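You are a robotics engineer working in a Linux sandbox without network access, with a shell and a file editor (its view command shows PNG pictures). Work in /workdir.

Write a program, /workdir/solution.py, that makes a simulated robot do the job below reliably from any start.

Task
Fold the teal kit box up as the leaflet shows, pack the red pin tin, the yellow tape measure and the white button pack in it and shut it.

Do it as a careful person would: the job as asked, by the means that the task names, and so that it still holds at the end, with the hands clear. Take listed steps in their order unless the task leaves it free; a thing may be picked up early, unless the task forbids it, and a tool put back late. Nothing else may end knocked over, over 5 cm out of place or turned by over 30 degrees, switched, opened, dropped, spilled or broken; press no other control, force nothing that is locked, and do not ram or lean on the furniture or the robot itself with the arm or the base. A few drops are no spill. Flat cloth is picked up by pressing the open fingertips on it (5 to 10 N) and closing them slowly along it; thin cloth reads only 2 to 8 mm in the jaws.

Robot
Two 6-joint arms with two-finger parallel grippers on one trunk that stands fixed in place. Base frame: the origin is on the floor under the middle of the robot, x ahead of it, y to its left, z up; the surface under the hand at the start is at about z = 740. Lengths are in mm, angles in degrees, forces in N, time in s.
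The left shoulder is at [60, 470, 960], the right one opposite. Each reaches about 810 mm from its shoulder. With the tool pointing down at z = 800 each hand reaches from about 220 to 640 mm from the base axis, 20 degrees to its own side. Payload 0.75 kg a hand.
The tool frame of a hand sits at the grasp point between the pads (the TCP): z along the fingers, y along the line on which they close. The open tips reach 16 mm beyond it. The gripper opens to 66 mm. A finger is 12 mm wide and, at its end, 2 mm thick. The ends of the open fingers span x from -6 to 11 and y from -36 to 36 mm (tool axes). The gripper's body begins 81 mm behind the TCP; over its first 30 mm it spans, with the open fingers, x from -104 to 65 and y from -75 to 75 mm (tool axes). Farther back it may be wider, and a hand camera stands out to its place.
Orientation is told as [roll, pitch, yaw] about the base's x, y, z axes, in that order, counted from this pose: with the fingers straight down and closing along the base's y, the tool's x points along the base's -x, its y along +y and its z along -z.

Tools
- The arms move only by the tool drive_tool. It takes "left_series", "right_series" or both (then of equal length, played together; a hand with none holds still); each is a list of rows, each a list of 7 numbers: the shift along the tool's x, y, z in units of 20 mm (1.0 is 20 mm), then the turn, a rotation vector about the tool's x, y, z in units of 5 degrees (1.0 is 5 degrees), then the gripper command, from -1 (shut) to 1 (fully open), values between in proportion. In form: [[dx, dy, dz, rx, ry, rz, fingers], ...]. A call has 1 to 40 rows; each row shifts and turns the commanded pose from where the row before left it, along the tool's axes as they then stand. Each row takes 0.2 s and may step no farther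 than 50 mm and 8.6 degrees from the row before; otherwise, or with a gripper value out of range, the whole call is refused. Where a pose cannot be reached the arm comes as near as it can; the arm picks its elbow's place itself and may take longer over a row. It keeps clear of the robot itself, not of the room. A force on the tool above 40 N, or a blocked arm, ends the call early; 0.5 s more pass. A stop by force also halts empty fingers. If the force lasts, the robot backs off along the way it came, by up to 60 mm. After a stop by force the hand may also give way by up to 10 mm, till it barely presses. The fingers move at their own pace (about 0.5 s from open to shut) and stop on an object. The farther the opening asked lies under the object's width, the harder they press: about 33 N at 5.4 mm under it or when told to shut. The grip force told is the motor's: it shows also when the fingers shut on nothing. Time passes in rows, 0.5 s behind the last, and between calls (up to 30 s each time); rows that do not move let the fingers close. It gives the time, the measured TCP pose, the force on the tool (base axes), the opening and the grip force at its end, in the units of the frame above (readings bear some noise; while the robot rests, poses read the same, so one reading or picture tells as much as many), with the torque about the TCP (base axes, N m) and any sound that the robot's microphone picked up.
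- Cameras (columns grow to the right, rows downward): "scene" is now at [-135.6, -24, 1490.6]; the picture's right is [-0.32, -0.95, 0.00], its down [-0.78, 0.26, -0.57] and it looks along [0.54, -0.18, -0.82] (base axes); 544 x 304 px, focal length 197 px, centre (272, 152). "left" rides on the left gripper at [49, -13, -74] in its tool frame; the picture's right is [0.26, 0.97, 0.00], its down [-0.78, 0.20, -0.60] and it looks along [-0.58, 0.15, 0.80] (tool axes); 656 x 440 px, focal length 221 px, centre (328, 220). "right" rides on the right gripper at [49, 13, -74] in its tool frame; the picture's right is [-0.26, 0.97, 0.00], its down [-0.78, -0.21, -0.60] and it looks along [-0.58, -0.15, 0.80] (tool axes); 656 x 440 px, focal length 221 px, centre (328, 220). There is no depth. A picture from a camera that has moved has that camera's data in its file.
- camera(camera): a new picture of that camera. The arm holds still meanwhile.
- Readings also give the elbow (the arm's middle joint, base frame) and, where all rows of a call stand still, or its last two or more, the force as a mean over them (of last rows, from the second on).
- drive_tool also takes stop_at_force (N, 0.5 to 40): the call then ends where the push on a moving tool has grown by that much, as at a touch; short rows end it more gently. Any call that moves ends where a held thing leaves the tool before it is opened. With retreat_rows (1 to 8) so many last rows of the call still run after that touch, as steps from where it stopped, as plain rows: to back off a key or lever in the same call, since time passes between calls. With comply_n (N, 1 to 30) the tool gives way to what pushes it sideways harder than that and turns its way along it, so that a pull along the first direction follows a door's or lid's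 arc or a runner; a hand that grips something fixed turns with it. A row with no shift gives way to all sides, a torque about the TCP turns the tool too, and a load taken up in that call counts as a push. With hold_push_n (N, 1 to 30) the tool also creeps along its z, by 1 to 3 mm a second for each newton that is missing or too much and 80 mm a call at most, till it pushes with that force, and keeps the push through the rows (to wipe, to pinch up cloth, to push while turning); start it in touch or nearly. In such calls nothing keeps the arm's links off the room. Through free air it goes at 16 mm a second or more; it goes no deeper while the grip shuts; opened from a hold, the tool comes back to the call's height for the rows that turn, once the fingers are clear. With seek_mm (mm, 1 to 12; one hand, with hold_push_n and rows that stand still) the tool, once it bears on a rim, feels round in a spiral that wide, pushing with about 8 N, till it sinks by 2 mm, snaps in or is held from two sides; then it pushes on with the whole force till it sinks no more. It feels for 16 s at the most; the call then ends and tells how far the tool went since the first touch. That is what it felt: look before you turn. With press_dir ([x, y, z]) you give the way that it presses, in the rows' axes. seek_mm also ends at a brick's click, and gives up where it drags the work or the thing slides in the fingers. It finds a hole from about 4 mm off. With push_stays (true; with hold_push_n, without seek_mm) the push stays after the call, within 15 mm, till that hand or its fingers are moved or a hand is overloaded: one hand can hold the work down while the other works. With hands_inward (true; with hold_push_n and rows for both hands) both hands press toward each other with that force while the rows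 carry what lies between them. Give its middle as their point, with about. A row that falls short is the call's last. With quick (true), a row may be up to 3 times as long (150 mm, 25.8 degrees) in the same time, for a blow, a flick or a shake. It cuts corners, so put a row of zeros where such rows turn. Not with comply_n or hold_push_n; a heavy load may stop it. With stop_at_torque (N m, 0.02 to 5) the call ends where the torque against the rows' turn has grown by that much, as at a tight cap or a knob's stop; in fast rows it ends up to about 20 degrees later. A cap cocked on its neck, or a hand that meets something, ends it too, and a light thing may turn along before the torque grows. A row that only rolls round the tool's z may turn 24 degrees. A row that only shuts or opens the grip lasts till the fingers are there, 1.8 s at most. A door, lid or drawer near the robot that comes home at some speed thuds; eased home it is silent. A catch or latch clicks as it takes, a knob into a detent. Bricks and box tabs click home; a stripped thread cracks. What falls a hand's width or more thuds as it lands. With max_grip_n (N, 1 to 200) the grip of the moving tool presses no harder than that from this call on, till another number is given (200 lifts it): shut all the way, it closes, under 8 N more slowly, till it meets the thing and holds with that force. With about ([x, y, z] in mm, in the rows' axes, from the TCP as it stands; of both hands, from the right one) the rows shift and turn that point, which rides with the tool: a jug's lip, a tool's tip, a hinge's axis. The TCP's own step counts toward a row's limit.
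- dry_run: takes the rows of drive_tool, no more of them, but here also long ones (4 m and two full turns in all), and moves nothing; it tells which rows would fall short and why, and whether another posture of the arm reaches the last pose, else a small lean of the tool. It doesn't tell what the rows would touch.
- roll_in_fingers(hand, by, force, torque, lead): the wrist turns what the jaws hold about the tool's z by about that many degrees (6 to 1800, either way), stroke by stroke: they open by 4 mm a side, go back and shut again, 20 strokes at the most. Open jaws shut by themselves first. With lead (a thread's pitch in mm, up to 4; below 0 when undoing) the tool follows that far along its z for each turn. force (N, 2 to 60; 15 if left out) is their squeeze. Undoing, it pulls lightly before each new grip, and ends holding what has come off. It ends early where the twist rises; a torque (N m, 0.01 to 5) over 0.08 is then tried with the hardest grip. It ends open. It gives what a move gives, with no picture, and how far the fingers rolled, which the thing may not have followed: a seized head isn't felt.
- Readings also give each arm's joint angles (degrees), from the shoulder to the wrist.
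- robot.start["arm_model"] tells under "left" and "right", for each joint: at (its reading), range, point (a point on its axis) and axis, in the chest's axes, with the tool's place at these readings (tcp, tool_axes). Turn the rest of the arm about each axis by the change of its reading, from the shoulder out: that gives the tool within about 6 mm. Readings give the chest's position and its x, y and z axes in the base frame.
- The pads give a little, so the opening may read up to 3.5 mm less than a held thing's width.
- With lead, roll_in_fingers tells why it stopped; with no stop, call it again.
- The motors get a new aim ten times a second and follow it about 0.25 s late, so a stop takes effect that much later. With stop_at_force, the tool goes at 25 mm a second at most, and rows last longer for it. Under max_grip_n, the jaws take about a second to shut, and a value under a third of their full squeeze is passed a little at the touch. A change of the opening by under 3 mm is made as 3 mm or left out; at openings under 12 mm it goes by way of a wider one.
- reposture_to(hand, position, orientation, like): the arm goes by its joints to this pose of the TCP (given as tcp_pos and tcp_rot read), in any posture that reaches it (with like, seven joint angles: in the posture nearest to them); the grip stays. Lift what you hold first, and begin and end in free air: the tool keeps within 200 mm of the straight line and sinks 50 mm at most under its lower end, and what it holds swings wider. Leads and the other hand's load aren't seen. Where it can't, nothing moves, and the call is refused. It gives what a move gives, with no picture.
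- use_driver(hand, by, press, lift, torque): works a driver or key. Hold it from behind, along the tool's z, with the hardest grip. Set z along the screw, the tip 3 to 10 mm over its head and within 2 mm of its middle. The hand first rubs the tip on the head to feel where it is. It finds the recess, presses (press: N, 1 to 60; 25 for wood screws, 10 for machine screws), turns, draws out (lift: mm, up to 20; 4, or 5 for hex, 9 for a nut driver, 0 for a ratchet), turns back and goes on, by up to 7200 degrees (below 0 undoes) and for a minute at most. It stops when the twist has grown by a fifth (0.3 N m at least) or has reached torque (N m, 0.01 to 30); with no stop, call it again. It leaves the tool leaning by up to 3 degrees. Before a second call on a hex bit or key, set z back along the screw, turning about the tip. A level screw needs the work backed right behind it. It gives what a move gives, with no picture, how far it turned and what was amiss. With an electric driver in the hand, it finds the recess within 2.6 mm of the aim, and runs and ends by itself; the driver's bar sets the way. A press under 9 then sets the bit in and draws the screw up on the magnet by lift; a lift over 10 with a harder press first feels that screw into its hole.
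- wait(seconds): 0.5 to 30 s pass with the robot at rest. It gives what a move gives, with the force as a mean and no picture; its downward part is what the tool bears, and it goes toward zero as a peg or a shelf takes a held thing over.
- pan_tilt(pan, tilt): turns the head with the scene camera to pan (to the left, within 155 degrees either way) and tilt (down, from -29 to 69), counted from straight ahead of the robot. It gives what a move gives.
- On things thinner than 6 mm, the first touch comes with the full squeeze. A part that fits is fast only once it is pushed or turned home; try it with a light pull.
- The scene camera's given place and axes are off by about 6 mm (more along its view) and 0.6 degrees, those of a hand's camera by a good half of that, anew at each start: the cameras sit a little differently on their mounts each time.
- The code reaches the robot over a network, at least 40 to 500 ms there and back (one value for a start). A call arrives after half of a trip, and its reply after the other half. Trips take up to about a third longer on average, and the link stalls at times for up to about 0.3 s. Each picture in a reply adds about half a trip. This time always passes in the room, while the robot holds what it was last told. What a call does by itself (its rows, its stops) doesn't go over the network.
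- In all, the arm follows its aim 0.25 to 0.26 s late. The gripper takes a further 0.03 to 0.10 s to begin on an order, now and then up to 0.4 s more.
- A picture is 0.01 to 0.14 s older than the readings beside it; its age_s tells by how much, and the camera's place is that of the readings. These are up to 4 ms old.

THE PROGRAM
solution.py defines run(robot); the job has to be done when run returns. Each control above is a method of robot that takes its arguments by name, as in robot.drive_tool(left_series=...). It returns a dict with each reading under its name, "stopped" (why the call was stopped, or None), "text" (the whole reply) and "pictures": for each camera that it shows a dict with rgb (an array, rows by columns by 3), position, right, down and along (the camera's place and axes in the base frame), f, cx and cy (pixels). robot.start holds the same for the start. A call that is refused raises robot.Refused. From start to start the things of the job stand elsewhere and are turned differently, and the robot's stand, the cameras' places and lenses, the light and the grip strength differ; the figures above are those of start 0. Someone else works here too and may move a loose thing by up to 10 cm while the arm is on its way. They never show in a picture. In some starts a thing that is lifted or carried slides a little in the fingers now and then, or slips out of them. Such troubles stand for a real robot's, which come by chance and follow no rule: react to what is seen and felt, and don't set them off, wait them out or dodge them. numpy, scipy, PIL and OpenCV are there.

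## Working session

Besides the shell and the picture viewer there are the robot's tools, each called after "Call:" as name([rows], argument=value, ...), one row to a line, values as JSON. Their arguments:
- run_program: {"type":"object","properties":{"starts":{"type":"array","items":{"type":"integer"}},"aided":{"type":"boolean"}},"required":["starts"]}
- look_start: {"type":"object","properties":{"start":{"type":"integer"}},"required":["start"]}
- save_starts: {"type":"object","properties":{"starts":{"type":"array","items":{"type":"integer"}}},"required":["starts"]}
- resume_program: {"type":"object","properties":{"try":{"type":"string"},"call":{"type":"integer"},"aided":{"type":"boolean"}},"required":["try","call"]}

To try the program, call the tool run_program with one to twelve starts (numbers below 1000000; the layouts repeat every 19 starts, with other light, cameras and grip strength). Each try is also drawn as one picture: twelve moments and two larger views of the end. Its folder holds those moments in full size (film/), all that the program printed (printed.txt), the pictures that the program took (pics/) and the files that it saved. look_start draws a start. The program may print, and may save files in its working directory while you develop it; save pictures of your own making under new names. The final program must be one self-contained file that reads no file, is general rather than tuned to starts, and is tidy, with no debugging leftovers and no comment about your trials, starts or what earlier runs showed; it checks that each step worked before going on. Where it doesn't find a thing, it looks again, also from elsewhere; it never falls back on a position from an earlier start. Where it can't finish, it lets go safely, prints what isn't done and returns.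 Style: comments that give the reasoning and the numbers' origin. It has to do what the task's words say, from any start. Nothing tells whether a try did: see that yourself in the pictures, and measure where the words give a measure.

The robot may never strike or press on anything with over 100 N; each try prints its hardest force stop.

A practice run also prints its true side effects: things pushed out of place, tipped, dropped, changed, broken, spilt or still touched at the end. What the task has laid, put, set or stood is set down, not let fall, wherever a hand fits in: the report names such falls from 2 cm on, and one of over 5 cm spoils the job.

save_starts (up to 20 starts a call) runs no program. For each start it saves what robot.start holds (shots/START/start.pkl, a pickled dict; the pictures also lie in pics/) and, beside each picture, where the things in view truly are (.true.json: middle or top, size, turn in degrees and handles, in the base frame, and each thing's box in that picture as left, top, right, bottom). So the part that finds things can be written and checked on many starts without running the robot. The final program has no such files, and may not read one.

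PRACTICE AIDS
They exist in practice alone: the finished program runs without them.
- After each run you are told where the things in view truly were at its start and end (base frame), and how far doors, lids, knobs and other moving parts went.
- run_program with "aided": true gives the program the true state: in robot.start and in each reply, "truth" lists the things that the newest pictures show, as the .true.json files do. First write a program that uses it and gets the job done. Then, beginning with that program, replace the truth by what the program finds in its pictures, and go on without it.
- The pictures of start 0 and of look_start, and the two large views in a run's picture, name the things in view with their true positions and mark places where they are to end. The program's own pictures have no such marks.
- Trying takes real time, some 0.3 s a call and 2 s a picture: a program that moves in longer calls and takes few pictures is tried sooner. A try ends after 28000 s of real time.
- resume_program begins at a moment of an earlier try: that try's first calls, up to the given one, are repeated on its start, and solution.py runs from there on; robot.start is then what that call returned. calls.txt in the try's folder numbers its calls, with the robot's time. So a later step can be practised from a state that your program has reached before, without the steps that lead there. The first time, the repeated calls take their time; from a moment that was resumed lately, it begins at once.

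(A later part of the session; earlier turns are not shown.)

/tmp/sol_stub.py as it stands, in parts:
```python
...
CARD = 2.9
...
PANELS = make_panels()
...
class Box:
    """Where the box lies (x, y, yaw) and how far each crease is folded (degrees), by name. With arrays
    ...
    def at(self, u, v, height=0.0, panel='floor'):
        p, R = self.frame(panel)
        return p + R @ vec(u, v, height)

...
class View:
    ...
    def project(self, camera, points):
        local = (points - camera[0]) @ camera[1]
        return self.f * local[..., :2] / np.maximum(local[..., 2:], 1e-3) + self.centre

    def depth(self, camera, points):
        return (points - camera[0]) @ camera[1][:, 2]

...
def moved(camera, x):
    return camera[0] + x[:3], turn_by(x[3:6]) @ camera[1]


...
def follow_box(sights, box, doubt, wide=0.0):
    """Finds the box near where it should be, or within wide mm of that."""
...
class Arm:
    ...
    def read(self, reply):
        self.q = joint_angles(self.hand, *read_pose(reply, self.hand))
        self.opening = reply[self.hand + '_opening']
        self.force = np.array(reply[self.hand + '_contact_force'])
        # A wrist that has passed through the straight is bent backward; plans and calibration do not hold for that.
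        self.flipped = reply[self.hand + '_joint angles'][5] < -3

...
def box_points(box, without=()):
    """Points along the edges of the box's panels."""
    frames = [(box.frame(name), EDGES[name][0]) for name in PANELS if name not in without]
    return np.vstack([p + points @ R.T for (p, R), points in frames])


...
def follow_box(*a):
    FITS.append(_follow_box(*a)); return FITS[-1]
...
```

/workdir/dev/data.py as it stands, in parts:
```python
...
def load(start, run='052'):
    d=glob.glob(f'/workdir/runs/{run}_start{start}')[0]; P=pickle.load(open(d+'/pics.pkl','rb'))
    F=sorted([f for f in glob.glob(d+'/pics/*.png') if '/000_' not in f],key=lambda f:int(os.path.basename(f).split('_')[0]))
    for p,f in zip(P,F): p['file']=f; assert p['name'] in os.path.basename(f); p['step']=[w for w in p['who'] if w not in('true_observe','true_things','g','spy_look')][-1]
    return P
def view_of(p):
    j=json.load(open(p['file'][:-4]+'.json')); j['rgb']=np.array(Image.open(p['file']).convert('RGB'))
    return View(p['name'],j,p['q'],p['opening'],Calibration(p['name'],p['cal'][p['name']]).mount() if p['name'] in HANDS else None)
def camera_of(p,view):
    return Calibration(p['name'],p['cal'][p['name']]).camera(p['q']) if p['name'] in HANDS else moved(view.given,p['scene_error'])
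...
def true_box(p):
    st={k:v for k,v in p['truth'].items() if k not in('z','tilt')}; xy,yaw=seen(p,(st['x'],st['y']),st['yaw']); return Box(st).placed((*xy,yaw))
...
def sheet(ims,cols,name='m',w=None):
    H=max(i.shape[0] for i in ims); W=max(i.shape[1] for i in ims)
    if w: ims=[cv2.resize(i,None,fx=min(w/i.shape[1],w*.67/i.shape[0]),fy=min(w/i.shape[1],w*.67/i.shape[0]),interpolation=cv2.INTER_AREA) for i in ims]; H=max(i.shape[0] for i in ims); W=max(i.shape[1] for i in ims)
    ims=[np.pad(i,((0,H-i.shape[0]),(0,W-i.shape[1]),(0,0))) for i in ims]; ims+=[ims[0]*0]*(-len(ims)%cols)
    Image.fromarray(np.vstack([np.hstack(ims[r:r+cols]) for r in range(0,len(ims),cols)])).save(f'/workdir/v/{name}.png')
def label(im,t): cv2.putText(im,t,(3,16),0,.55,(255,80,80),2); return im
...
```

```bash
cd /workdir/dev; cat data.py; cat src/b_vision.py; tail -2 /workdir/runs/058_start31/printed.txt /workdir/runs/057_start31/printed.txt; grep CHECKP /workdir/runs/058_start31/log.txt | cut -c1-60
```

```text
exec(open('/workdir/dev/lib.py').read())
import json
from PIL import Image
def load(start, run='052'):
    d=glob.glob(f'/workdir/runs/{run}_start{start}')[0]; P=pickle.load(open(d+'/pics.pkl','rb'))
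    F=sorted([f for f in glob.glob(d+'/pics/*.png') if '/000_' not in f],key=lambda f:int(os.path.basename(f).split('_')[0]))
    for p,f in zip(P,F): p['file']=f; assert p['name'] in os.path.basename(f); p['step']=[w for w in p['who'] if w not in('true_observe','true_things','g','spy_look')][-1]
    return P
def view_of(p):
    j=json.load(open(p['file'][:-4]+'.json')); j['rgb']=np.array(Image.open(p['file']).convert('RGB'))
    return View(p['name'],j,p['q'],p['opening'],Calibration(p['name'],p['cal'][p['name']]).mount() if p['name'] in HANDS else None)
def camera_of(p,view):
    return Calibration(p['name'],p['cal'][p['name']]).camera(p['q']) if p['name'] in HANDS else moved(view.given,p['scene_error'])
def seen(p,xy,yaw):
    true,s=p['frame']; d=s[2]-true[2]
    return (rot(Z,d)@(vec(xy[0],xy[1],0)-true*[1,1,0])+s*[1,1,0])[:2],yaw+d
def true_box(p):
    st={k:v for k,v in p['truth'].items() if k not in('z','tilt')}; xy,yaw=seen(p,(st['x'],st['y']),st['yaw']); return Box(st).placed((*xy,yaw))
def draw(view,camera,box,im=None,col=(255,255,0),s=1):
    im=np.ascontiguousarray(cv2.resize(view.rgb.astype(np.float32),None,fx=s,fy=s,interpolation=cv2.INTER_CUBIC).clip(0,255).astype(np.uint8)) if im is None else im
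    o=Outline(view,camera,box)
    for at in [view.project(camera,box.at(*f,n)) for n,f in zip(o.names,o.flat)]: cv2.circle(im,tuple(np.round((at+.5)*s-.5).astype(int).tolist()),0,col,-1)
    return im
def sheet(ims,cols,name='m',w=None):
    H=max(i.shape[0] for i in ims); W=max(i.shape[1] for i in ims)
    if w: ims=[cv2.resize(i,None,fx=min(w/i.shape[1],w*.67/i.shape[0]),fy=min(w/i.shape[1],w*.67/i.shape[0]),interpolation=cv2.INTER_AREA) for i in ims]; H=max(i.shape[0] for i in ims); W=max(i.shape[1] for i in ims)
    ims=[np.pad(i,((0,H-i.shape[0]),(0,W-i.shape[1]),(0,0))) for i in ims]; ims+=[ims[0]*0]*(-len(ims)%cols)
    Image.fromarray(np.vstack([np.hstack(ims[r:r+cols]) for r in range(0,len(ims),cols)])).save(f'/workdir/v/{name}.png')
def label(im,t): cv2.putText(im,t,(3,16),0,.55,(255,80,80),2); return im
def survey_of(s):
    """the survey's pictures with the calibration that was found, and the last truth of the things"""
    P=load(s,'051' if s<31 else '052'); ref=P[-1]; n=next((i for i,p in enumerate(P) if p['name']=='scene'),None)
    T={}
    for p in P[::-1]: T.update(p['things'])
    for p in P[:n+1]: p.update(cal=ref['cal'],scene_error=ref['scene_error'],frame=ref['frame'])
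    return P[:n+1],T,P


# ---------------------------------------------------------------------------------------------
# Seeing. The box is found by fitting the edges of its model to the pictures.
# ---------------------------------------------------------------------------------------------
# What a pixel shows: nothing that tells, something dark (the robot, or deep shade), the room, a face of
# the card, the brown of one of its cut rims, or card that is already accounted for.
UNSEEN, DARK, ROOM, TEAL, BROWN, KNOWN = range(6)
# The corners of a finger's end in the tool frame, with y counted from its own face (measured on the gripper).
FINGER = np.array([(-0.4, 0, 16.5), (9, 0, 16.5), (9, 2.3, 17.2), (14.6, 13.7, -10), (18, 20, -24), (20, 4, -40), (-19, 5, -35)])


class View:
    """One picture; of a hand's camera, with that hand's joint readings, its opening and the camera's mount."""

    def __init__(self, name, picture, q=None, opening=None, mount=None):
        self.name, self.q, self.opening = name, q, opening
        self.f, self.centre = picture['f'], vec(picture['cx'], picture['cy']) - 0.5
        self.given = (np.array(picture['position'], float),
                      np.array([picture['right'], picture['down'], picture['along']], float).T)
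        self.rgb = np.asarray(picture['rgb'])
        self.height, self.width = self.rgb.shape[:2]
        red, green, blue = cv2.split(self.rgb.astype(np.float32))
        # Teal lacks red. The ratio tells card from table in any light; the difference places an edge.
        self.excess = (green + blue) / 2 - red
        red, green, blue = (cv2.GaussianBlur(band, (0, 0), 0.8) + 12 for band in (red, green, blue))
        self.kind = np.where(np.maximum(np.maximum(red, green), blue) < 84, DARK, ROOM).astype(np.uint8)
        self.kind[green + blue > 2.64 * red] = TEAL
        # A rim is at most 12 px wide; wider brown is the board or the room.
        brown = (red > 1.3 * blue).astype(np.uint8)
        self.kind[brown > cv2.dilate(cv2.erode(brown, np.ones((13, 13))), np.ones((19, 19)))] = BROWN
        # The fingers mirror the teal, so they are blanked out by their shape.
        for s in (1, -1) if mount else ():
            hull = cv2.convexHull(np.round(self.project(mount, (FINGER + Y * opening / 2) * [1, s, 1])).astype(np.int32))
            cv2.polylines(cv2.fillConvexPoly(self.kind, hull, UNSEEN), [hull], True, UNSEEN, 5)
        self.kind[[0, -1]] = self.kind[:, [0, -1]] = UNSEEN
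        self.rim = cv2.GaussianBlur(np.maximum(-self.excess, 0) * (self.kind == BROWN), (0, 0), 1.8)

    def project(self, camera, points):
        local = (points - camera[0]) @ camera[1]
        return self.f * local[..., :2] / np.maximum(local[..., 2:], 1e-3) + self.centre

    def depth(self, camera, points):
        return (points - camera[0]) @ camera[1][:, 2]

    def on_plane(self, camera, pixels, z):
        rays = np.concatenate([(pixels - self.centre) / self.f, np.ones_like(pixels[..., :1])], -1) @ camera[1].T
        return camera[0] + rays * (z - camera[0][2]) / np.minimum(rays[..., 2:], -1e-3)

    def sample(self, image, pixels, outside=0.0):
        return map_coordinates(np.asarray(image, np.float32), [pixels[..., 1], pixels[..., 0]], order=1, cval=outside)

    def nearest(self, image, pixels):
        column = np.clip(pixels[..., 0] + 0.5, 0, self.width - 1).astype(np.int32)
        return image.take(np.clip(pixels[..., 1] + 0.5, 0, self.height - 1).astype(np.int32) * self.width + column)

    def from_above(self, camera, image, z):
        """The image as a map of the plane at height z, on the cells of GRID; 0 where it isn't seen."""
        points = np.dstack([GRID, np.full(GRID.shape[:2], z)])
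        return self.sample(image, self.project(camera, points)) * (self.depth(camera, points) > 20)

    def normals(self, camera, points, along, outward):
        """Where points of an edge show, and the picture's direction across the edge to its outer side."""
        at = self.project(camera, points)
        tangent = self.project(camera, points + along) - at
        normal = tangent[:, ::-1] * [1, -1] / np.maximum(np.linalg.norm(tangent, axis=1, keepdims=True), 1e-6)
        side = np.sum((self.project(camera, points + outward) - at) * normal, axis=1, keepdims=True)
        return at, normal * np.where(side < 0, -1, 1)

    def peaks(self, at, normal, reach, profile):
        """Looks across an edge, within reach pixels, for the peak of profile(pixels, step outward), which gives
        a strength and whether it may count there. Gives the peak's strength and its place."""
        offsets = np.arange(-reach - 1.5, reach + 1.6, 0.5)
        strength, allowed = profile(at[:, None] + normal[:, None] * offsets[:, None], normal[:, None])
        score = strength * allowed * (1 - 0.4 * (offsets / (reach + 1.5)) ** 2)
        best = score[:, 3:-3].argmax(1)[:, None] + 3
        near = best + np.arange(-3, 4)
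        weight = np.take_along_axis(strength, near, 1)
        weight = np.maximum(weight - 0.4 * weight[:, 3:4], 0) + 1e-9
        shift = (weight * offsets[near]).sum(1) / weight.sum(1)
        return np.take_along_axis(score, best, 1)[:, 0], at + normal * shift[:, None]

    def fall(self, image, pixels, step):
        return np.nan_to_num(self.sample(image, pixels - step, np.nan) - self.sample(image, pixels + step, np.nan))


CELL = 4.0
GRID = np.dstack(np.meshgrid(np.arange(-60, 900, CELL), np.arange(-640, 720, CELL), indexing='ij'))


def along_outline(corners, spacing, height):
    """Points along an anticlockwise outline at some height, and the outward direction at each."""
    corners, points, outward = np.array(corners, float), [], []
    for a, b in zip(corners, np.roll(corners, -1, 0)):
        span, along = length(b - a) - 4, unit(b - a)
        count = max(1, int(span / spacing))
        points += [[*(a + along * t), height] for t in 2 + (np.arange(count) + 0.5) * span / count]
        outward += [[along[1], -along[0], 0]] * count
    return np.array(points), np.array(outward)


def edge_samples(name):
    """Points along a panel's outline in the blank's frame, the outward direction there, and whether that is a cut rim."""
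    (points, outward), cut = along_outline(PANELS[name].outline, 4, CARD / 2), True
    for part in PANELS.values():
        if part.parent and name in (part.name, part.parent):
            cut = cut & (np.abs((points - part.crease) @ part.outward) > 1)
    return points, outward, cut


EDGES = {name: edge_samples(name) for name in PANELS}


def first_hit(box, origin, targets):
    """How far along the ray to each target (as a share of its length) the first panel is met."""
    nearest = np.full(len(targets), np.inf)
    for name, panel in PANELS.items():
        p, R = box.frame(name)
        start, rays = (origin - p) @ R, (targets - origin) @ R
        sides = np.roll(panel.outline, -1, 0) - panel.outline
        inward = sides[:, ::-1] * [-1, 1]
        for height in (0, CARD):
            share = (height - start[2]) / np.where(np.abs(rays[:, 2]) < 1e-9, 1e-9, rays[:, 2])
            met = start[:2] + rays[:, :2] * share[:, None]
            inside = np.all(met @ inward.T >= np.sum(panel.outline * inward, axis=1), axis=1) & (share > 0)
            nearest = np.where(inside, np.minimum(nearest, share), nearest)
    return nearest


class Outline:
    """The edge points of a box's model that a camera should see: where the teal should end, and the middles of the rims."""

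    def __init__(self, view, camera, box):
        parts = []
        for name, (middle, out, cut) in EDGES.items():
            p, R = box.frame(name)
            eye = (camera[0] - p) @ R - middle
            face, facing = Z * CARD / 2 * np.sign(eye[:, 2:]), np.sum(eye * out, 1, keepdims=True) > 0
            # Where the card's edge faces the camera the outline is that of its far face, else of its near one.
            outer = np.where(facing, -face, face)
            parts.append(([name] * len(middle), middle, middle + np.where(cut[:, None], face, outer), cut & facing[:, 0],
                          p + (middle + outer) @ R.T, p + (middle + face) @ R.T, np.cross(Z, out) @ R.T, (out + outer) @ R.T))
        names, middle, teal_end, rim, points, near, along, outward = map(np.concatenate, zip(*parts))
        at, normal = view.normals(camera, points, along, outward)
        depth = view.depth(camera, points)
        keep = (depth > 25) & (view.nearest(view.kind, at) != UNSEEN)
        # A ray just outside the edge shows what lies behind it: nothing of the box, or a farther panel.
        beside = np.c_[(at + 2.5 * normal - view.centre) / view.f, np.ones(len(at))] * depth[:, None]
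        behind = np.full(len(at), -np.inf)
        behind[keep] = (first_hit(box, camera[0], camera[0] + beside[keep] @ camera[1].T) - 1) * depth[keep]
        width = rim * np.sum((at - view.project(camera, near)) * normal, 1)
        faces, rims = (behind == np.inf) | (behind > 10) & (width > 2.5), (behind > 10) & (width > 1.5)
        self.names, self.flat = np.r_[names[faces], names[rims]], np.vstack([teal_end[faces], middle[rims]])
        self.normal = np.vstack([normal[faces], normal[rims]])
        self.is_rim = np.arange(len(self.names)) >= faces.sum()
        self.by_rim = np.r_[rims[faces], rims[rims]]


class Matches:
    """Edge points of the box's model, paired with the places where a picture shows them."""

    def __init__(self, view, camera, box, reach):
        outline = Outline(view, camera, box)
        self.view, self.names, self.flat, rim = view, outline.names, outline.flat, outline.is_rim
        self.groups = [(name, self.names == name) for name in set(self.names)]
        at = view.project(camera, self.points(box))

        def teal_ends(pixels, step):
            # A dark neighbour may be a finger in front of the card, so it only counts where a rim is due, with its dark flutes.
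            outside = view.nearest(view.kind, pixels + 2.5 * step)
            beyond = (outside == ROOM) | (outside == BROWN) | (outside == DARK) & outline.by_rim[~rim, None]
            return view.fall(view.excess, pixels, step), beyond & (view.nearest(view.kind, pixels - 2.5 * step) == TEAL)

        faces = view.peaks(at[~rim], outline.normal[~rim], reach, teal_ends)
        rims = view.peaks(at[rim], outline.normal[rim], reach, lambda pixels, _: (view.sample(view.rim, pixels), 1))
        keep = np.r_[faces[0] > 10, rims[0] > 6]
        # How many points could have been found: those that do not lie in the dark on either side.
        sides = [view.nearest(view.kind, at + outline.normal * shift) for shift in (-4, 4)]
        self.due = np.sum(keep | (np.minimum(*sides) > DARK) & ~rim)
        self.found, self.normal = np.vstack([faces[1], rims[1]])[keep], outline.normal[keep]
        self.names, self.flat = self.names[keep], self.flat[keep]
        self.groups = [(name, rows[keep]) for name, rows in self.groups]

    def points(self, box):
        points = np.zeros_like(self.flat)
        for name, rows in self.groups:
            p, R = box.frame(name)
            points[rows] = p + self.flat[rows] @ R.T
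        return points

    def misses(self, camera, box):
        return np.sum((self.view.project(camera, self.points(box)) - self.found) * self.normal, axis=1)

    def slopes(self, camera, box):
        """How the misses change with the box's place and creases, and with a shift and a turn of the camera."""
        points = self.points(box)
        local = (points - camera[0]) @ camera[1]
        shift = np.c_[self.normal, -np.sum(self.normal * local[:, :2], 1) / local[:, 2]] * self.view.f / local[:, 2:] @ camera[1].T
        turn = np.radians(np.cross(points, shift))

        def about(point):
            return turn - np.radians(np.cross(point, shift))

        columns = [shift[:, 0], shift[:, 1], about(box.origin)[:, 2]]
        for name in CREASES:
            p, R = box.frame(name)
            columns.append(about(p + R @ PANELS[name].crease) @ R @ PANELS[name].axis * np.isin(self.names, hanging_on(name)))
        return np.column_stack(columns), -np.c_[shift, about(camera[0])]


def robust_fit(misses, spread, start, scale, slopes=None):
    """Least squares in which the pixel misses count less beyond scale, while each unknown is drawn
    to zero as its spread says. Gives the unknowns and their standard errors."""
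    x = start.copy()
    for _ in range(4):
        miss = misses(x)
        if slopes is None:
            rates = np.column_stack([(misses(x + 0.01 * step) - miss) / 0.01 for step in np.eye(len(x))])
        else:
            rates = slopes
        # Neighbouring edge points err together, so each counts as if it were good to 1.5 px only.
        weight = 1 / (1 + (miss / scale) ** 2) / max(1.5, scale) ** 2
        normal = (rates.T * weight) @ rates + np.diag(spread ** -2.0)
        step = np.linalg.solve(normal, (rates.T * weight) @ miss + x / spread ** 2)
        x -= step
        if np.abs(step).max() < 0.02:
            break
    return x, np.sqrt(np.diag(np.linalg.inv(normal)))


def moved(camera, x):
    return camera[0] + x[:3], turn_by(x[3:6]) @ camera[1]


def search_blank(maps, yaws):
    """Slides the flat blank over a map that is positive on card and negative on bare table."""
    size, best = 181, (-np.inf, None)
    for yaw in yaws:
        box = Box(dict(x=0, y=0, yaw=yaw))
        shape = np.zeros((size, size), np.float32)
        for panel in PANELS.values():
            corners = np.array([box.at(u, v)[1::-1] for u, v in panel.outline]) / CELL + size // 2
            cv2.fillPoly(shape, [np.round(corners).astype(np.int32)], 1)
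        shape -= (cv2.dilate(shape, np.ones((9, 9))) - shape) * 1.5
        score = cv2.filter2D(maps.astype(np.float32), -1, shape, borderType=cv2.BORDER_CONSTANT)
        cell = np.unravel_index(score.argmax(), score.shape)
        if score[cell] > best[0]:
            best = (score[cell], Box(dict(x=GRID[cell][0], y=GRID[cell][1], yaw=yaw)))
    return best


def card_map(view, camera):
    return view.from_above(camera, (view.kind == TEAL) * 1.0 - (view.kind == ROOM), TABLE + CARD)


def finger_edges(opening):
    """Points on the outlines of both fingers near their ends (tool frame, measured on the gripper)."""
    lines = [((9.0, 0.1, 16.5), (-0.4, 0.0, 16.5), 0.2, 0.8, 6), ((-0.4, 0.0, 16.5), (-19.0, 5.1, -35), 0.04, 0.9, 16),
             ((9.0, 2.26, 17.2), (14.57, 13.72, -10), 0.06, 0.9, 14)]
    points, along, outward = [], [], []
    for s in (1, -1):
        for a, b, first, last, count in lines:
            a, b = [(vec(*end) + Y * opening / 2) * [1, s, 1] for end in (a, b)]
            on = a + (b - a) * np.linspace(first, last, count)[:, None]
            points.append(on)
            along.append(np.tile(unit(b - a), (count, 1)))
            outward.append((on - vec(0, s * (opening / 2 + 3), 0)) / 20)
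    return map(np.vstack, (points, along, outward))


def find_mount(views):
    """How a hand's camera sits on its mount, from where the open fingers show in its pictures."""
    hand = views[0].name
    points, along, outward = finger_edges(views[0].opening)

    def mount(shift):
        return Calibration(hand, np.r_[np.zeros(9), shift, np.zeros(3)]).mount()

    # The fingers stand still in the picture while the room moves, so the brightest of all views is clean.
    bright = np.max([view.rgb.max(2) for view in views], axis=0).astype(np.float32)
    light = np.log(bright + 30)
    view = views[0]
    _, normal = view.normals(mount(np.zeros(3)), points, along, outward)
    span = np.arange(-8, 8.1, 1.0)
    shifts = np.stack(np.meshgrid(span, span, span), -1).reshape(-1, 1, 3)
    at = view.project(mount(np.zeros(3)), points - shifts)
    contrast = np.clip(view.sample(light, at + 2 * normal) - view.sample(light, at - 2 * normal), 0, 0.6)
    shift = shifts[contrast.sum(1).argmax(), 0]
    for reach in (3, 2):
        size, found = view.peaks(view.project(mount(shift), points), normal, reach, lambda *line: (-view.fall(bright, *line), 1))
        good = size > 15
        shift, _ = robust_fit(lambda x: 4 * np.sum(((view.project(mount(x), points) - found) * normal)[good], 1),
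                              np.full(3, 3.0), shift, 2.0)
    return shift


def place_camera(view, camera, box):
    """Where a camera truly is, as the flat blank shows it, starting from a rough place."""
    _, seen = search_blank(card_map(view, camera), box['yaw'] + np.arange(-10, 10.1, 2.5))
    turn = box.R @ seen.R.T
    start = np.r_[box.origin + turn @ (camera[0] - seen.origin) - camera[0], turn_of(turn)]
    best = None
    for x in (start, np.zeros(6)):
        for reach in (16, 12, 8, 5, 3, 2):
            matches = Matches(view, moved(camera, x), box, reach)
            x, _ = robust_fit(lambda x: matches.misses(moved(camera, x), box), np.r_[[12.0] * 3, [3.5] * 3], x, reach / 3)
        count = np.sum(np.abs(matches.misses(moved(camera, x), box)) < 0.7)
        if best is None or count > best[0]:
            best = (count, matches)
    return best


def calibrate(views, box):
    """Finds both arms' calibrations and the flat blank's place from pictures of the blank."""
    mounts = {hand: find_mount([view for view in views if view.name == hand]) for hand in HANDS}
    base = {hand: np.r_[np.zeros(9), mounts[hand], np.zeros(3)] for hand in HANDS}
    spread = Calibration.SPREAD.copy()
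    spread[9:12] = 0.35

    def unpack(x):
        cals = {hand: Calibration(hand, base[hand] + x[15 * i:15 * i + 15]) for i, hand in enumerate(HANDS)}
        cameras = [cals[view.name].camera(view.q) if view.name in cals else moved(view.given, x[30:36])
                   for view in views]
        return cals, cameras, box.but({key: box[key] + d for key, d in zip(PLACE, x[36:])})

    def misses(x):
        _, cameras, placed = unpack(x)
        return np.concatenate([m.misses(camera, placed) for m, camera in zip(matches, cameras)])

    spread = np.r_[spread, spread, [5.0] * 3, [0.5] * 3, 30, 30, 10]
    x = np.zeros(39)
    matches = [place_camera(view, camera, box)[1] for view, camera in zip(views, unpack(x)[1])]
    for scale in (20, 8, 3):
        x, _ = robust_fit(misses, spread, x, scale)
    for reach in (5, 3, 2):
        _, cameras, placed = unpack(x)
        matches = [Matches(view, camera, placed, reach) for view, camera in zip(views, cameras)]
        x, _ = robust_fit(misses, spread, x, reach / 3)
    cals, cameras, placed = unpack(x)
    return cals, x[30:36], placed, [m.misses(camera, placed) for m, camera in zip(matches, cameras)]tail: option used in invalid context -- 2
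```

```bash
cd /workdir/dev; cat lib.py | head -20; cat > y1.py <<'EOF'
# dataset of observes in a batch
exec(open('/workdir/dev/data.py').read())
def observes(run, starts):
    out=[]
    for s in starts:
        P=load(s,run); cur=[]
        for p in P:
            if 'observe' not in p['who']: continue
            cur.append(p)
            if p['name']=='scene':
                step=[w for w in p['who'] if w not in('spy_observe','observe','g','run','sight','<listcomp>','spy_look')][-1]
                out.append(dict(s=s,n=p['n'],ps=cur,step=step)); cur=[]
    return out
def sights_of(o):
    S=[]
    for p in o['ps']:
        v=view_of(p); c=camera_of(p,v); S.append((v,c))
    return S
def errs(box,tb):
    d={k:box[k]-tb[k] for k in tb.state}; d['inner']+=d['top']; d['top']/=2; return d
def is_bad(d): return [k for k,v in d.items() if abs(v)>(8 if k in 'xy' else 4 if k=='yaw' else 25 if 'ear' in k else 14)]
AB={'far':'F','near':'N','front':'fr','top':'to','inner':'in','back':'ba','lid':'li','tuck':'tu','far wing':'Fw','near wing':'Nw','far front ear':'Ff','near front ear':'Nf','far back ear':'Fb','near back ear':'Nb'}
def refit(o,S=None):
    S=S or sights_of(o); p=o['ps'][-1]; doubt={**p['doubt'],**dict.fromkeys(p['locked'],1.0)}
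    return follow_box(S,Box(p['prior']),doubt)
STARTS=(38,41,43,45,46,49,51,53,56,58,66,67)
if __name__=='__main__':
    O=observes('059',STARTS); print(len(O)); import collections; print(collections.Counter(o['step'] for o in O))
    pickle.dump(O,open('/tmp/O.pkl','wb'))
    t=time.time()
    for o in O[100:110]: f=refit(o)
    print(time.time()-t)
EOF
python3 y1.py; for r in 057_start31 058_start31; do tail -n 2 /workdir/runs/$r/printed.txt; grep CHECKP /workdir/runs/$r/log.txt | cut -c1-60; done; for s in 66 46 51; do grep CHECKP /workdir/runs/059_start$s/log.txt | cut -c1-50; done
```

```text
import glob, pickle, sys, os, time
for f in sorted(glob.glob('/workdir/dev/src/*.py')): exec(compile(open(f).read(), f, 'exec'))
VARIANT = dict(side=(170, 200, 20), tries=2, tuck=(48, 42, 115), limit=1650, wall=7400, G=16)
np.set_printoptions(suppress=True, precision=1, linewidth=200)
992
Counter({'slide': 298, 'hover': 220, 'lift': 169, 'back_off': 85, 'stroke': 75, 'leave_front': 43, 'push_ear': 33, 'look_around': 17, 'pack': 14, 'carry': 13, 'raise_back': 12, 'roll_front': 10, 'push_shut': 3})
4.258171796798706
failed in pack_all RuntimeError('time cap') t 1386 wall 1705
CHECKPOINT stand_back call 601 t 1225.5 x=430 y=-32 yaw=-9 i
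done t 1311 wall 1062
CHECKPOINT survey call 25 t 49.9 x=304 y=22 yaw=27
CHECKPOINT fold_sides call 187 t 398.9 x=375 y=234
CHECKPOINT fold_ears call 321 t 638.9 x=360 y=102 
CHECKPOINT lock_front call 441 t 849.4 x=345 y=108
CHECKPOINT fold_flaps call 742 t 1469.8 x=347 y=11
CHECKPOINT stand_back call 820 t 1603.2 x=337 y=21
CHECKPOINT pack_all call 902 t 1721.2 x=337 y=21 y
CHECKPOINT shut call 950 t 1805.6 x=338 y=19 yaw=-
CHECKPOINT survey call 27 t 72.5 x=341 y=162 yaw=-
CHECKPOINT fold_sides call 185 t 418.8 x=399 y=101
CHECKPOINT fold_ears call 295 t 639.4 x=373 y=116 
CHECKPOINT lock_front call 552 t 1136.8 x=322 y=14
CHECKPOINT fold_flaps call 760 t 1571.2 x=415 y=81
CHECKPOINT stand_back call 816 t 1677.5 x=391 y=57
CHECKPOINT pack_all call 902 t 1814.8 x=396 y=54 y
CHECKPOINT shut call 952 t 1908.9 x=394 y=51 yaw=2
CHECKPOINT survey call 27 t 67.5 x=374 y=157 yaw=1
CHECKPOINT fold_sides call 155 t 337.3 x=403 y=159
CHECKPOINT fold_ears call 283 t 562.8 x=362 y=121 
CHECKPOINT lock_front call 493 t 962.3 x=319 y=153
CHECKPOINT fold_flaps call 678 t 1358.9 x=400 y=68
CHECKPOINT stand_back call 724 t 1441.6 x=393 y=65
CHECKPOINT pack_all call 797 t 1552.9 x=393 y=63 b
CHECKPOINT shut call 846 t 1637.9 x=391 y=61 yaw=-
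```

```bash
cd /workdir/dev; cat > y2.py <<'EOF'
__name__='x'; exec(open('/workdir/dev/y1.py').read())
O=pickle.load(open('/tmp/O.pkl','rb')); IDX={(o['s'],o['n']):o for o in O}
def wire(im,v,c,box,col,s,off):
    for name,panel in PANELS.items():
        pts=np.array([box.at(*q,CARD/2,name) for q in panel.outline])
        if v.depth(c,pts).min()<20: continue
        px=(v.project(c,pts)+.5)*s-.5-off; cv2.polylines(im,[np.round(px*16).astype(np.int32)],True,col,1,cv2.LINE_AA,4)
def show(keys,cols=3,W=520,H=400,name='m',fit=None):
    ims=[]
    for k in keys:
        o=IDX[k]; S=sights_of(o); f=(fit or refit)(o,S); tb=true_box(o['ps'][-1]); d=errs(f.box,tb)
        print(k,o['step'],round(f.share,2),f.count,{AB.get(q,q):(round(o['ps'][-1]['prior'][q]),round(f.box[q]),round(tb[q])) for q in d if abs(d[q])>4},np.round(f.cameras,1).tolist())
        for (v,c),e in zip(S,f.cameras):
            c2=moved(c,e); pts=box_points(tb); pts=pts[v.depth(c,pts)>30]; px=v.project(c,pts); px=px[(px>0).all(1)&(px<[v.width,v.height]).all(1)]
            if not len(px): continue
            lo,hi=px.min(0)-12,px.max(0)+12; s=min(W/(hi-lo)[0],H/(hi-lo)[1]); off=lo*s
            im=cv2.warpAffine(v.rgb,np.float32([[s,0,-off[0]+.5*s-.5],[0,s,-off[1]+.5*s-.5]]),(W,H),flags=cv2.INTER_CUBIC); im=(255*(im/255)**.7).astype(np.uint8)
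            wire(im,v,c2,f.box,(255,0,0),s,off); wire(im,v,c,tb,(255,255,0),s,off); ims.append(label(im,f'{k} {v.name}'))
    sheet(ims,cols,name)
EOF
python3 -c "
exec(open('/workdir/dev/y2.py').read())
show([(66,667),(66,719),(66,888)],2,760,480)"
```

```text
(66, 667) stroke 0.71 703 {'fr': (97, 98, 89), 'in': (94, 94, 88), 'F': (97, 98, 89), 'Fb': (113, 116, 92), 'Nf': (85, 85, 90), 'Nb': (83, 76, 94), 'x': (344, 353, 346)} [[2.4, 0.8, -4.2, -0.0, 0.1, 0.4], [-0.4, -0.1, 0.6, 0.0, 0.0, 0.0]]
(66, 719) lift 0.62 436 {'in': (91, 92, 88), 'tu': (49, 53, 31), 'F': (94, 96, 89), 'Fb': (106, 86, 92), 'Fw': (102, 104, 94), 'Nb': (104, 106, 93), 'Nw': (99, 97, 92), 'x': (366, 356, 347), 'y': (56, 46, 37)} [[1.1, -0.7, -0.6, -0.0, 0.0, 0.1], [-0.1, 0.2, 0.8, 0.0, -0.0, 0.0]]
(66, 888) carry 0.68 446 {'in': (92, 92, 88), 'ba': (32, 20, 39), 'li': (17, 28, 10), 'tu': (59, 59, 53), 'F': (96, 97, 89), 'Nb': (98, 98, 93), 'Nw': (87, 84, 90), 'x': (341, 346, 337)} [[-1.7, 0.8, -0.3, -0.2, -0.0, 0.2], [0.3, -0.2, 0.8, 0.0, -0.0, -0.0]]
```

View /workdir/v/m.png

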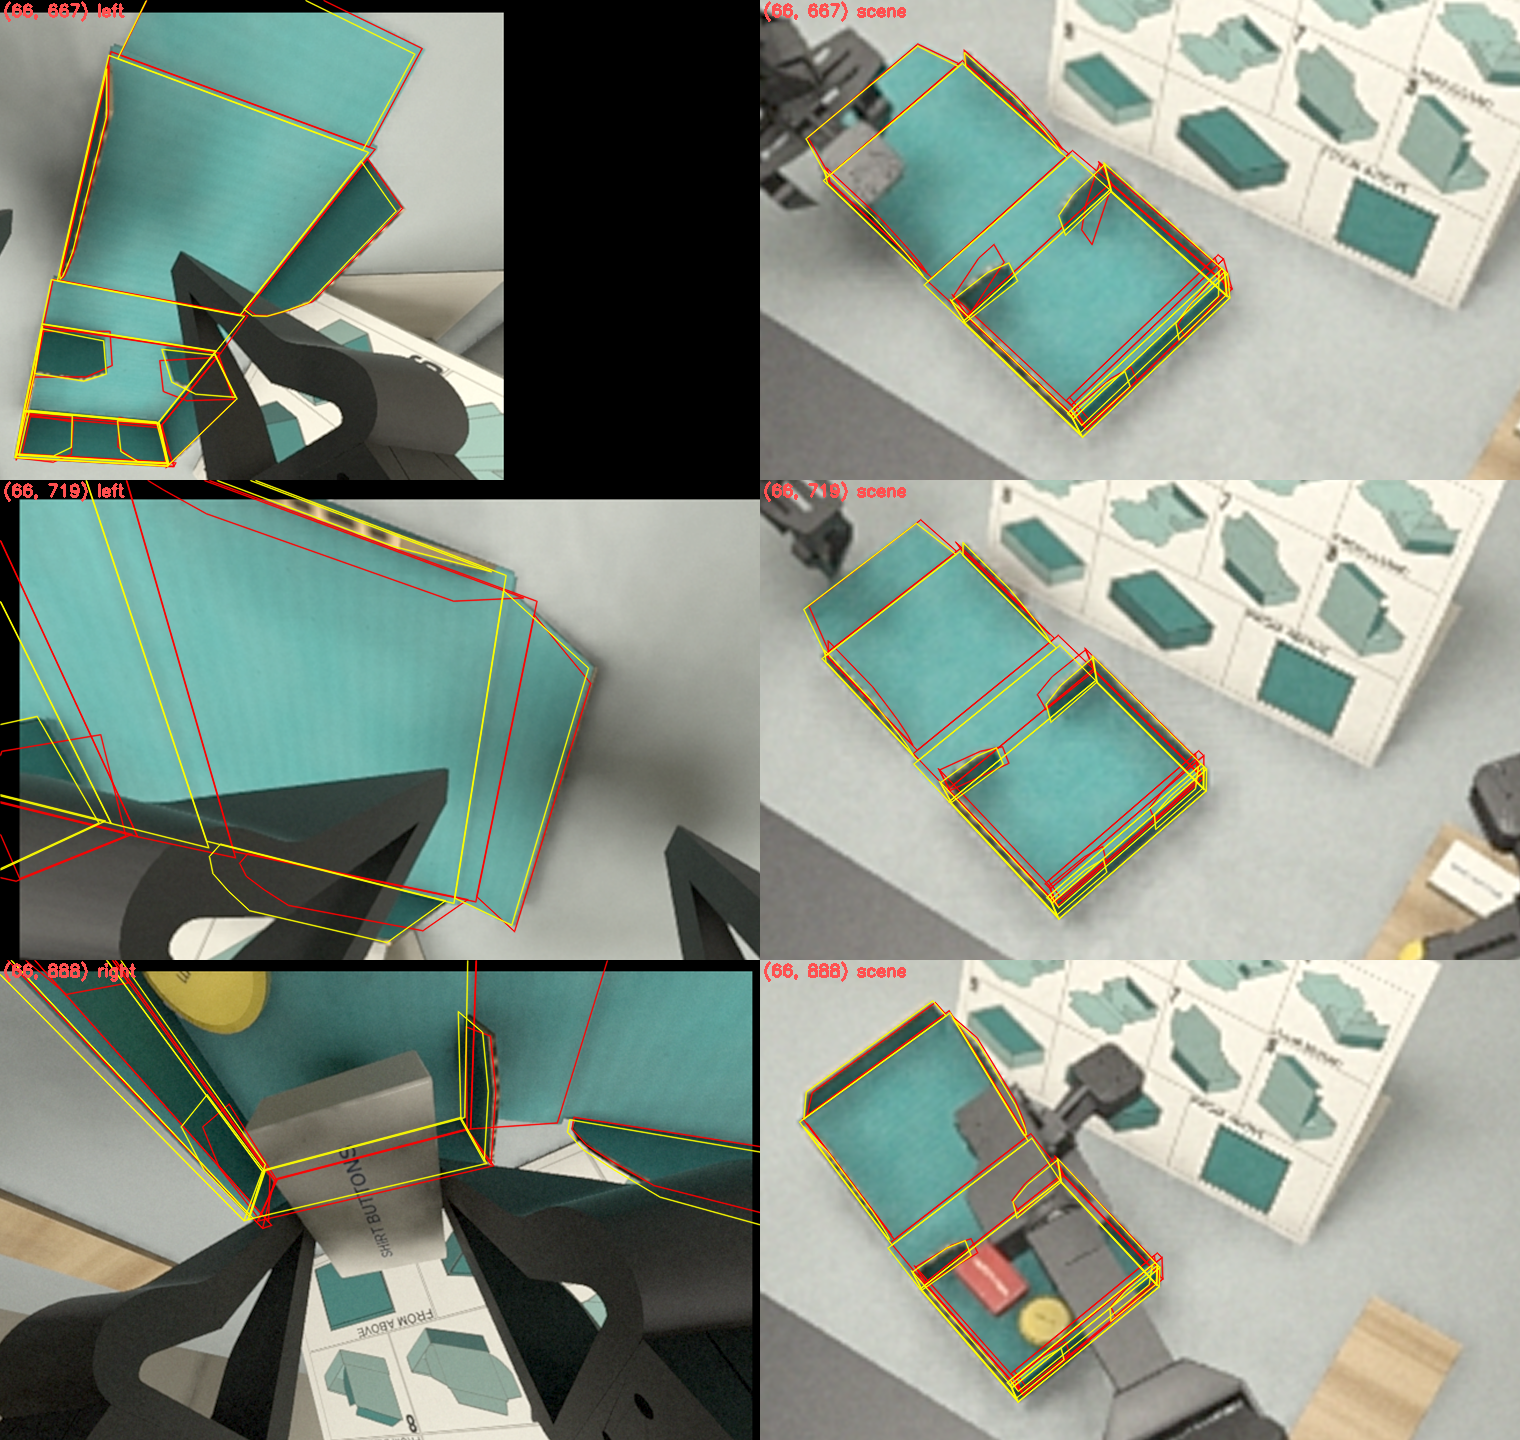

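```bash
cd /workdir/dev; cat > /tmp/e1.py <<'EOF'
import pickle, collections, numpy as np
O=pickle.load(open('/tmp/O.pkl','rb'))
D=collections.defaultdict(list); E=collections.defaultdict(list); N=collections.Counter()
for a,b in zip(O,O[1:]):
    if a['s']!=b['s']: continue
    pa,pb=a['ps'][-1],b['ps'][-1]; N[b['step']]+=1
    for k,v in pb['truth'].items():
        if k in('z','tilt','x','y','yaw'): continue
        exp=float(pb['doubt'][k]).is_integer() and pb['doubt'][k]>=8
        d=v-pa['truth'].get(k,0)
        if exp: E[b['step'],k,pb['doubt'][k]].append((round(pb['prior'][k]),round(v)))
        elif abs(d)>2.5: D[b['step'],k].append(round(d))
for k in sorted(D): print(k,N[k[0]],D[k])
print()
for k in sorted(E):
    if k[0] not in('back_off','look_around'): print(k,' '.join(f'{p}>{t}' for p,t in E[k])[:420])
EOF
python3 /tmp/e1.py | cut -c1-440
```

```text
('back_off', 'back') 85 [3, 3, 3, 4, 4, 4]
('back_off', 'far') 85 [-6, -8, 8, -4, 7, -9]
('back_off', 'far back ear') 85 [-3]
('back_off', 'far front ear') 85 [7, -8, 3]
('back_off', 'front') 85 [-9, -8]
('back_off', 'lid') 85 [4, 4, 3]
('back_off', 'near') 85 [8, 7, -5, 6, 6]
('back_off', 'near back ear') 85 [-4]
('back_off', 'near front ear') 85 [4, -5]
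('back_off', 'top') 85 [-4]
('hover', 'back') 211 [-4, 3]
('hover', 'far back ear') 211 [-10]
('hover', 'front') 211 [-38, -3]
('hover', 'inner') 211 [4]
('hover', 'lid') 211 [-4, -3]
('hover', 'near') 211 [4]
('hover', 'top') 211 [19]
('hover', 'tuck') 211 [-5]
('leave_front', 'far') 43 [7, 7, 7, 9, 6, 7, 7, 14, 5, 6]
('leave_front', 'inner') 43 [-10, -10, -11]
('leave_front', 'near') 43 [7]
('leave_front', 'top') 43 [10, 11]
('lift', 'far back ear') 169 [5]
('lift', 'near front ear') 169 [-4]
('push_ear', 'far') 33 [-10, 5, -15, -11, 6, -8, -11, 5, -8, 3, -15, 10, -13, -7, -6, -9, 4, -14, -5]
('push_ear', 'far front ear') 33 [3]
('push_ear', 'front') 33 [-5]
('push_ear', 'near') 33 [-6, -3, -9, -12, -9, 4, -8, -10, 4, -9]
('push_ear', 'near front ear') 33 [5, 7]
('push_ear', 'top') 33 [15]
('push_shut', 'far back ear') 3 [-4]
('push_shut', 'inner') 3 [-3]
('push_shut', 'near back ear') 3 [-4, -3]
('push_shut', 'top') 3 [3]
('raise_back', 'far') 12 [-3, -7]
('raise_back', 'near wing') 12 [-7, -5, -4, -6, -3]
('raise_back', 'tuck') 12 [-13, -11, 20, -7]
('roll_front', 'far') 10 [-6, 4]
('roll_front', 'far front ear') 10 [-3]
('roll_front', 'near') 10 [6, -6, -5, 4]
('roll_front', 'near front ear') 10 [-4, -3]
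('slide', 'back') 295 [-3, -3, -3, -4, -10, 8]
('slide', 'far back ear') 295 [-41]
('slide', 'far front ear') 295 [-7, 8]
('slide', 'front') 295 [-39, -7, -29, 6, 3, -11, 3, -14, -16, -3]
('slide', 'inner') 295 [5, -5, -6, -4, -4, -5, -6]
('slide', 'lid') 295 [-3, 9, -10]
('slide', 'near') 295 [5, 37, -30, -7, -3]
('slide', 'near back ear') 295 [33, -16, -4]
('slide', 'near front ear') 295 [5, 8, -6, -3, -7, 31, 15, 9, -11, 11, -6, 3]
('slide', 'near wing') 295 [12, -11]
('slide', 'top') 295 [11, -34, -35, -26, -5, -4, -28, -37, -17, -46, 4, -6]
('stroke', 'far back ear') 75 [-9]
('stroke', 'near') 75 [4]
('stroke', 'near back ear') 75 [-20, -6, -11, -4, -4, 4]

('leave_front', 'front', 12) 90>89 90>89 90>89
('leave_front', 'front', 25.0) 10>8 10>12 10>0 10>0 10>0 10>0 10>0 10>0 10>0 10>0 10>8 10>0 10>0 10>0 10>0 10>0 10>0 10>8 10>12 10>8 10>9 10>0 10>8 10>0 10>0 10>0 10>0 10>0 10>0 10>0 10>8 10>8 10>8
('leave_front', 'inner', 25.0) -2>1 -10>1 -7>0 0>-2 5>-2 3>-2 -5>-2 3>-2 -1>-2 1>-2 2>1 3>-2 3>-2 1>-2 -2>-2 8>-2 4>-2 1>1 -1>1 2>1 -3>1 5>1 3>1 0>-2 7>-2 -2>-2 -2>-2 -1>-2 7>-2 10>-2 -8>0 7>1 0>1
('leave_front', 'top', 12) 90>92
('leave_front', 'top', 25.0) 55>54 55>54 55>0 55>14 55>13 55>13 55>13 55>13 55>13 55>13 55>57 55>15 55>14 55>15 55>16 55>14 55>15 55>56 55>59 55>57 55>58 55>58 55>57 55>15 55>15 55>14 55>14 55>14 55>14 55>14 55>19 55>60 55>55
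('lift', 'far', 25.0) -1>8 9>15 38>31 31>54 1>1 24>20 40>34 -2>6 26>26 45>21 41>27 49>42 -2>2 25>22 44>25 43>35 0>6 27>25 45>36 -2>0 -1>10 11>11 31>25 48>35 23>22 42>30 29>47 23>22 44>36 25>22 37>31 51>53 0>5 26>25 45>39 0>1 23>22 44>40 -2>5 29>25 45>37
('lift', 'far wing', 25.0) 5>7 8>9 12>16 45>29 30>57 0>0 -1>0 -1>0 -2>0 1>0 0>0 0>0 1>4 29>23 46>37 -1>5 4>19 37>33 -1>11 30>28 51>37 -1>4 27>27 51>36 -3>3 25>20 49>32 31>57 1>2 26>25 26>10 40>25 25>12 28>32 32>61
('lift', 'near', 25.0) 0>0 1>0 24>23 45>43 -1>1 1>1 1>1 1>0 1>0 0>0 1>2 2>2 2>2 2>2 2>2 2>2 2>2 2>2 0>5 27>26 47>46 0>1 2>1 2>1 24>20 42>32 32>40 -1>1 -1>1 23>21 45>44 27>28 27>55 23>22 42>37 24>23 45>43 -2>0 1>0 0>0 1>0 1>0 3>0 2>0 2>0 2>0 1>0 2>0 2>0 2>0 3>0 -1>6 26>27 47>49 23>24 45>45
('lift', 'near wing', 25.0) 30>30 30>53 1>1 -2>1 29>29 43>59 0>1 25>23 21>23 21>23 43>36 30>28 26>53 3>0 27>26 49>53 1>17 14>22 45>36
('lift', 'tuck', 25.0) 24>23 23>54 -1>1 8>1 31>28 52>54 25>25 40>37 26>27 22>52 -2>0 24>23 45>47 0>10 10>14 18>14 49>31 51>47
('push_ear', 'far back ear', 25.0) 88>92 88>94 88>93 88>92 88>94 88>94 88>93 88>95 88>95 88>94 88>93 88>93 88>94
('push_ear', 'far front ear', 25.0) 85>89 85>88 85>88 85>87 85>89 85>88
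('push_ear', 'near back ear', 25.0) 88>94 88>0 88>94 88>94 88>95 88>94 88>92 88>94
('push_ear', 'near front ear', 25.0) 85>92 85>92 85>94 85>92 85>90 85>93
('push_shut', 'back', 25.0) 89>88 89>88 89>88
('push_shut', 'lid', 25.0) 91>94 91>93 91>95
('push_shut', 'tuck', 25.0) 89>85 89>87 89>85
('raise_back', 'back', 9) 41>41 41>39 41>39 41>42 41>39
('raise_back', 'back', 25.0) 26>16 26>19 26>19 26>17 26>12 26>22
('raise_back', 'lid', 8) 1>-1 3>0 0>0 0>-1 4>-2 -2>-2
('raise_back', 'lid', 9) 9>0 9>10 9>10 9>0 9>10
('roll_front', 'far', 12) 88>89 88>89 88>83 88>89 88>73 88>68
('roll_front', 'far front ear', 12) 90>90 90>90 90>-5 90>90 90>-12 90>-10
('roll_front', 'front', 25.0) 52>52 90>90 90>90 90>0 90>90 90>19 52>49 90>14 52>47 52>50
('roll_front', 'inner', 25.0) 40>46 103>97 103>98 103>1 103>99 103>10 40>10 103>10 40>9 40>10
('roll_front', 'near', 12) 88>89 88>89 88>88 88>90 88>77 88>76
('roll_front', 'near front ear', 12) 90>90 90>90 90>-29 90>90 90>-17 90>-17
('roll_front', 'top', 25.0) 55>60 76>82 76>81 76>58 76>80 76>94 55>94 76>94 55>94 55>89
('stroke', 'far', 25.0) 85>80 85>84 85>74 85>82 85>80 85>82 85>78 85>82 85>75 85>82 85>80 85>85 85>80 85>85 85>79 85>84 85>84 85>89 85>75 85>82 85>82 85>86 85>80 85>84
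('stroke', 'far back ear', 15) -6>-12 -21>-13 -12>-1 -7>-3 -9>0 -6>-1 -9>0 -4>0 -9>-4 -13>-5 -12>0 -9>-10 -16>-11 -7>-4 -9>-7 -7>-34 -39>-35 -16>-2 -7>-3 -8>-19 -28>-20 -9>0 -16>-12
('stroke', 'far front ear', 15) -6>-12 -19>-13 -6>-1 -7>-3 -6>0 -7>-1 -7>0 -6>0 -6>-4 -10>-5 -5>-4 -10>-9 -6>-10 -16>-11 -7>-4 -10>-7 -6>-34 -40>-35 -7>-2 -8>-3 -6>-19 -25>-20 -6>-10 -16>-12
('stroke', 'far wing', 25.0) 85>92 92>95 85>81 85>88 85>88 88>93 85>87 87>92 85>76 85>90 90>93 85>90 90>94 85>86 86>92
('stroke', 'near', 25.0) 85>81 85>91 85>85 85>91 85>82 85>90 85>83 85>89 85>84 85>91 85>82 85>87 85>82 85>88 85>86 86>92 85>80 85>86
('stroke', 'near back ear', 15) -5>-19 -6>-34 -5>-26 -6>-22 -23>-25 -6>-36 -42>-39 -14>-12 -4>-28 -26>-30 -6>-36 -6>-14
('stroke', 'near front ear', 15) -6>-19 -24>-38 -6>-34 -40>-39 -6>-26 -31>-36 -6>-22 -30>-25 -6>-36 -42>-39 -6>-12 -17>-16 -5>-28 -33>-30 -7>-36 -42>-40 -6>-14 -20>-16
('stroke', 'near wing', 25.0) 85>91 91>95 85>92 91>94 85>88 87>94 85>91 90>94 85>90 90>95 85>88 87>92
('stroke', 'tuck', 25.0) 61>62 61>63 61>65 61>62 61>62 61>47
```

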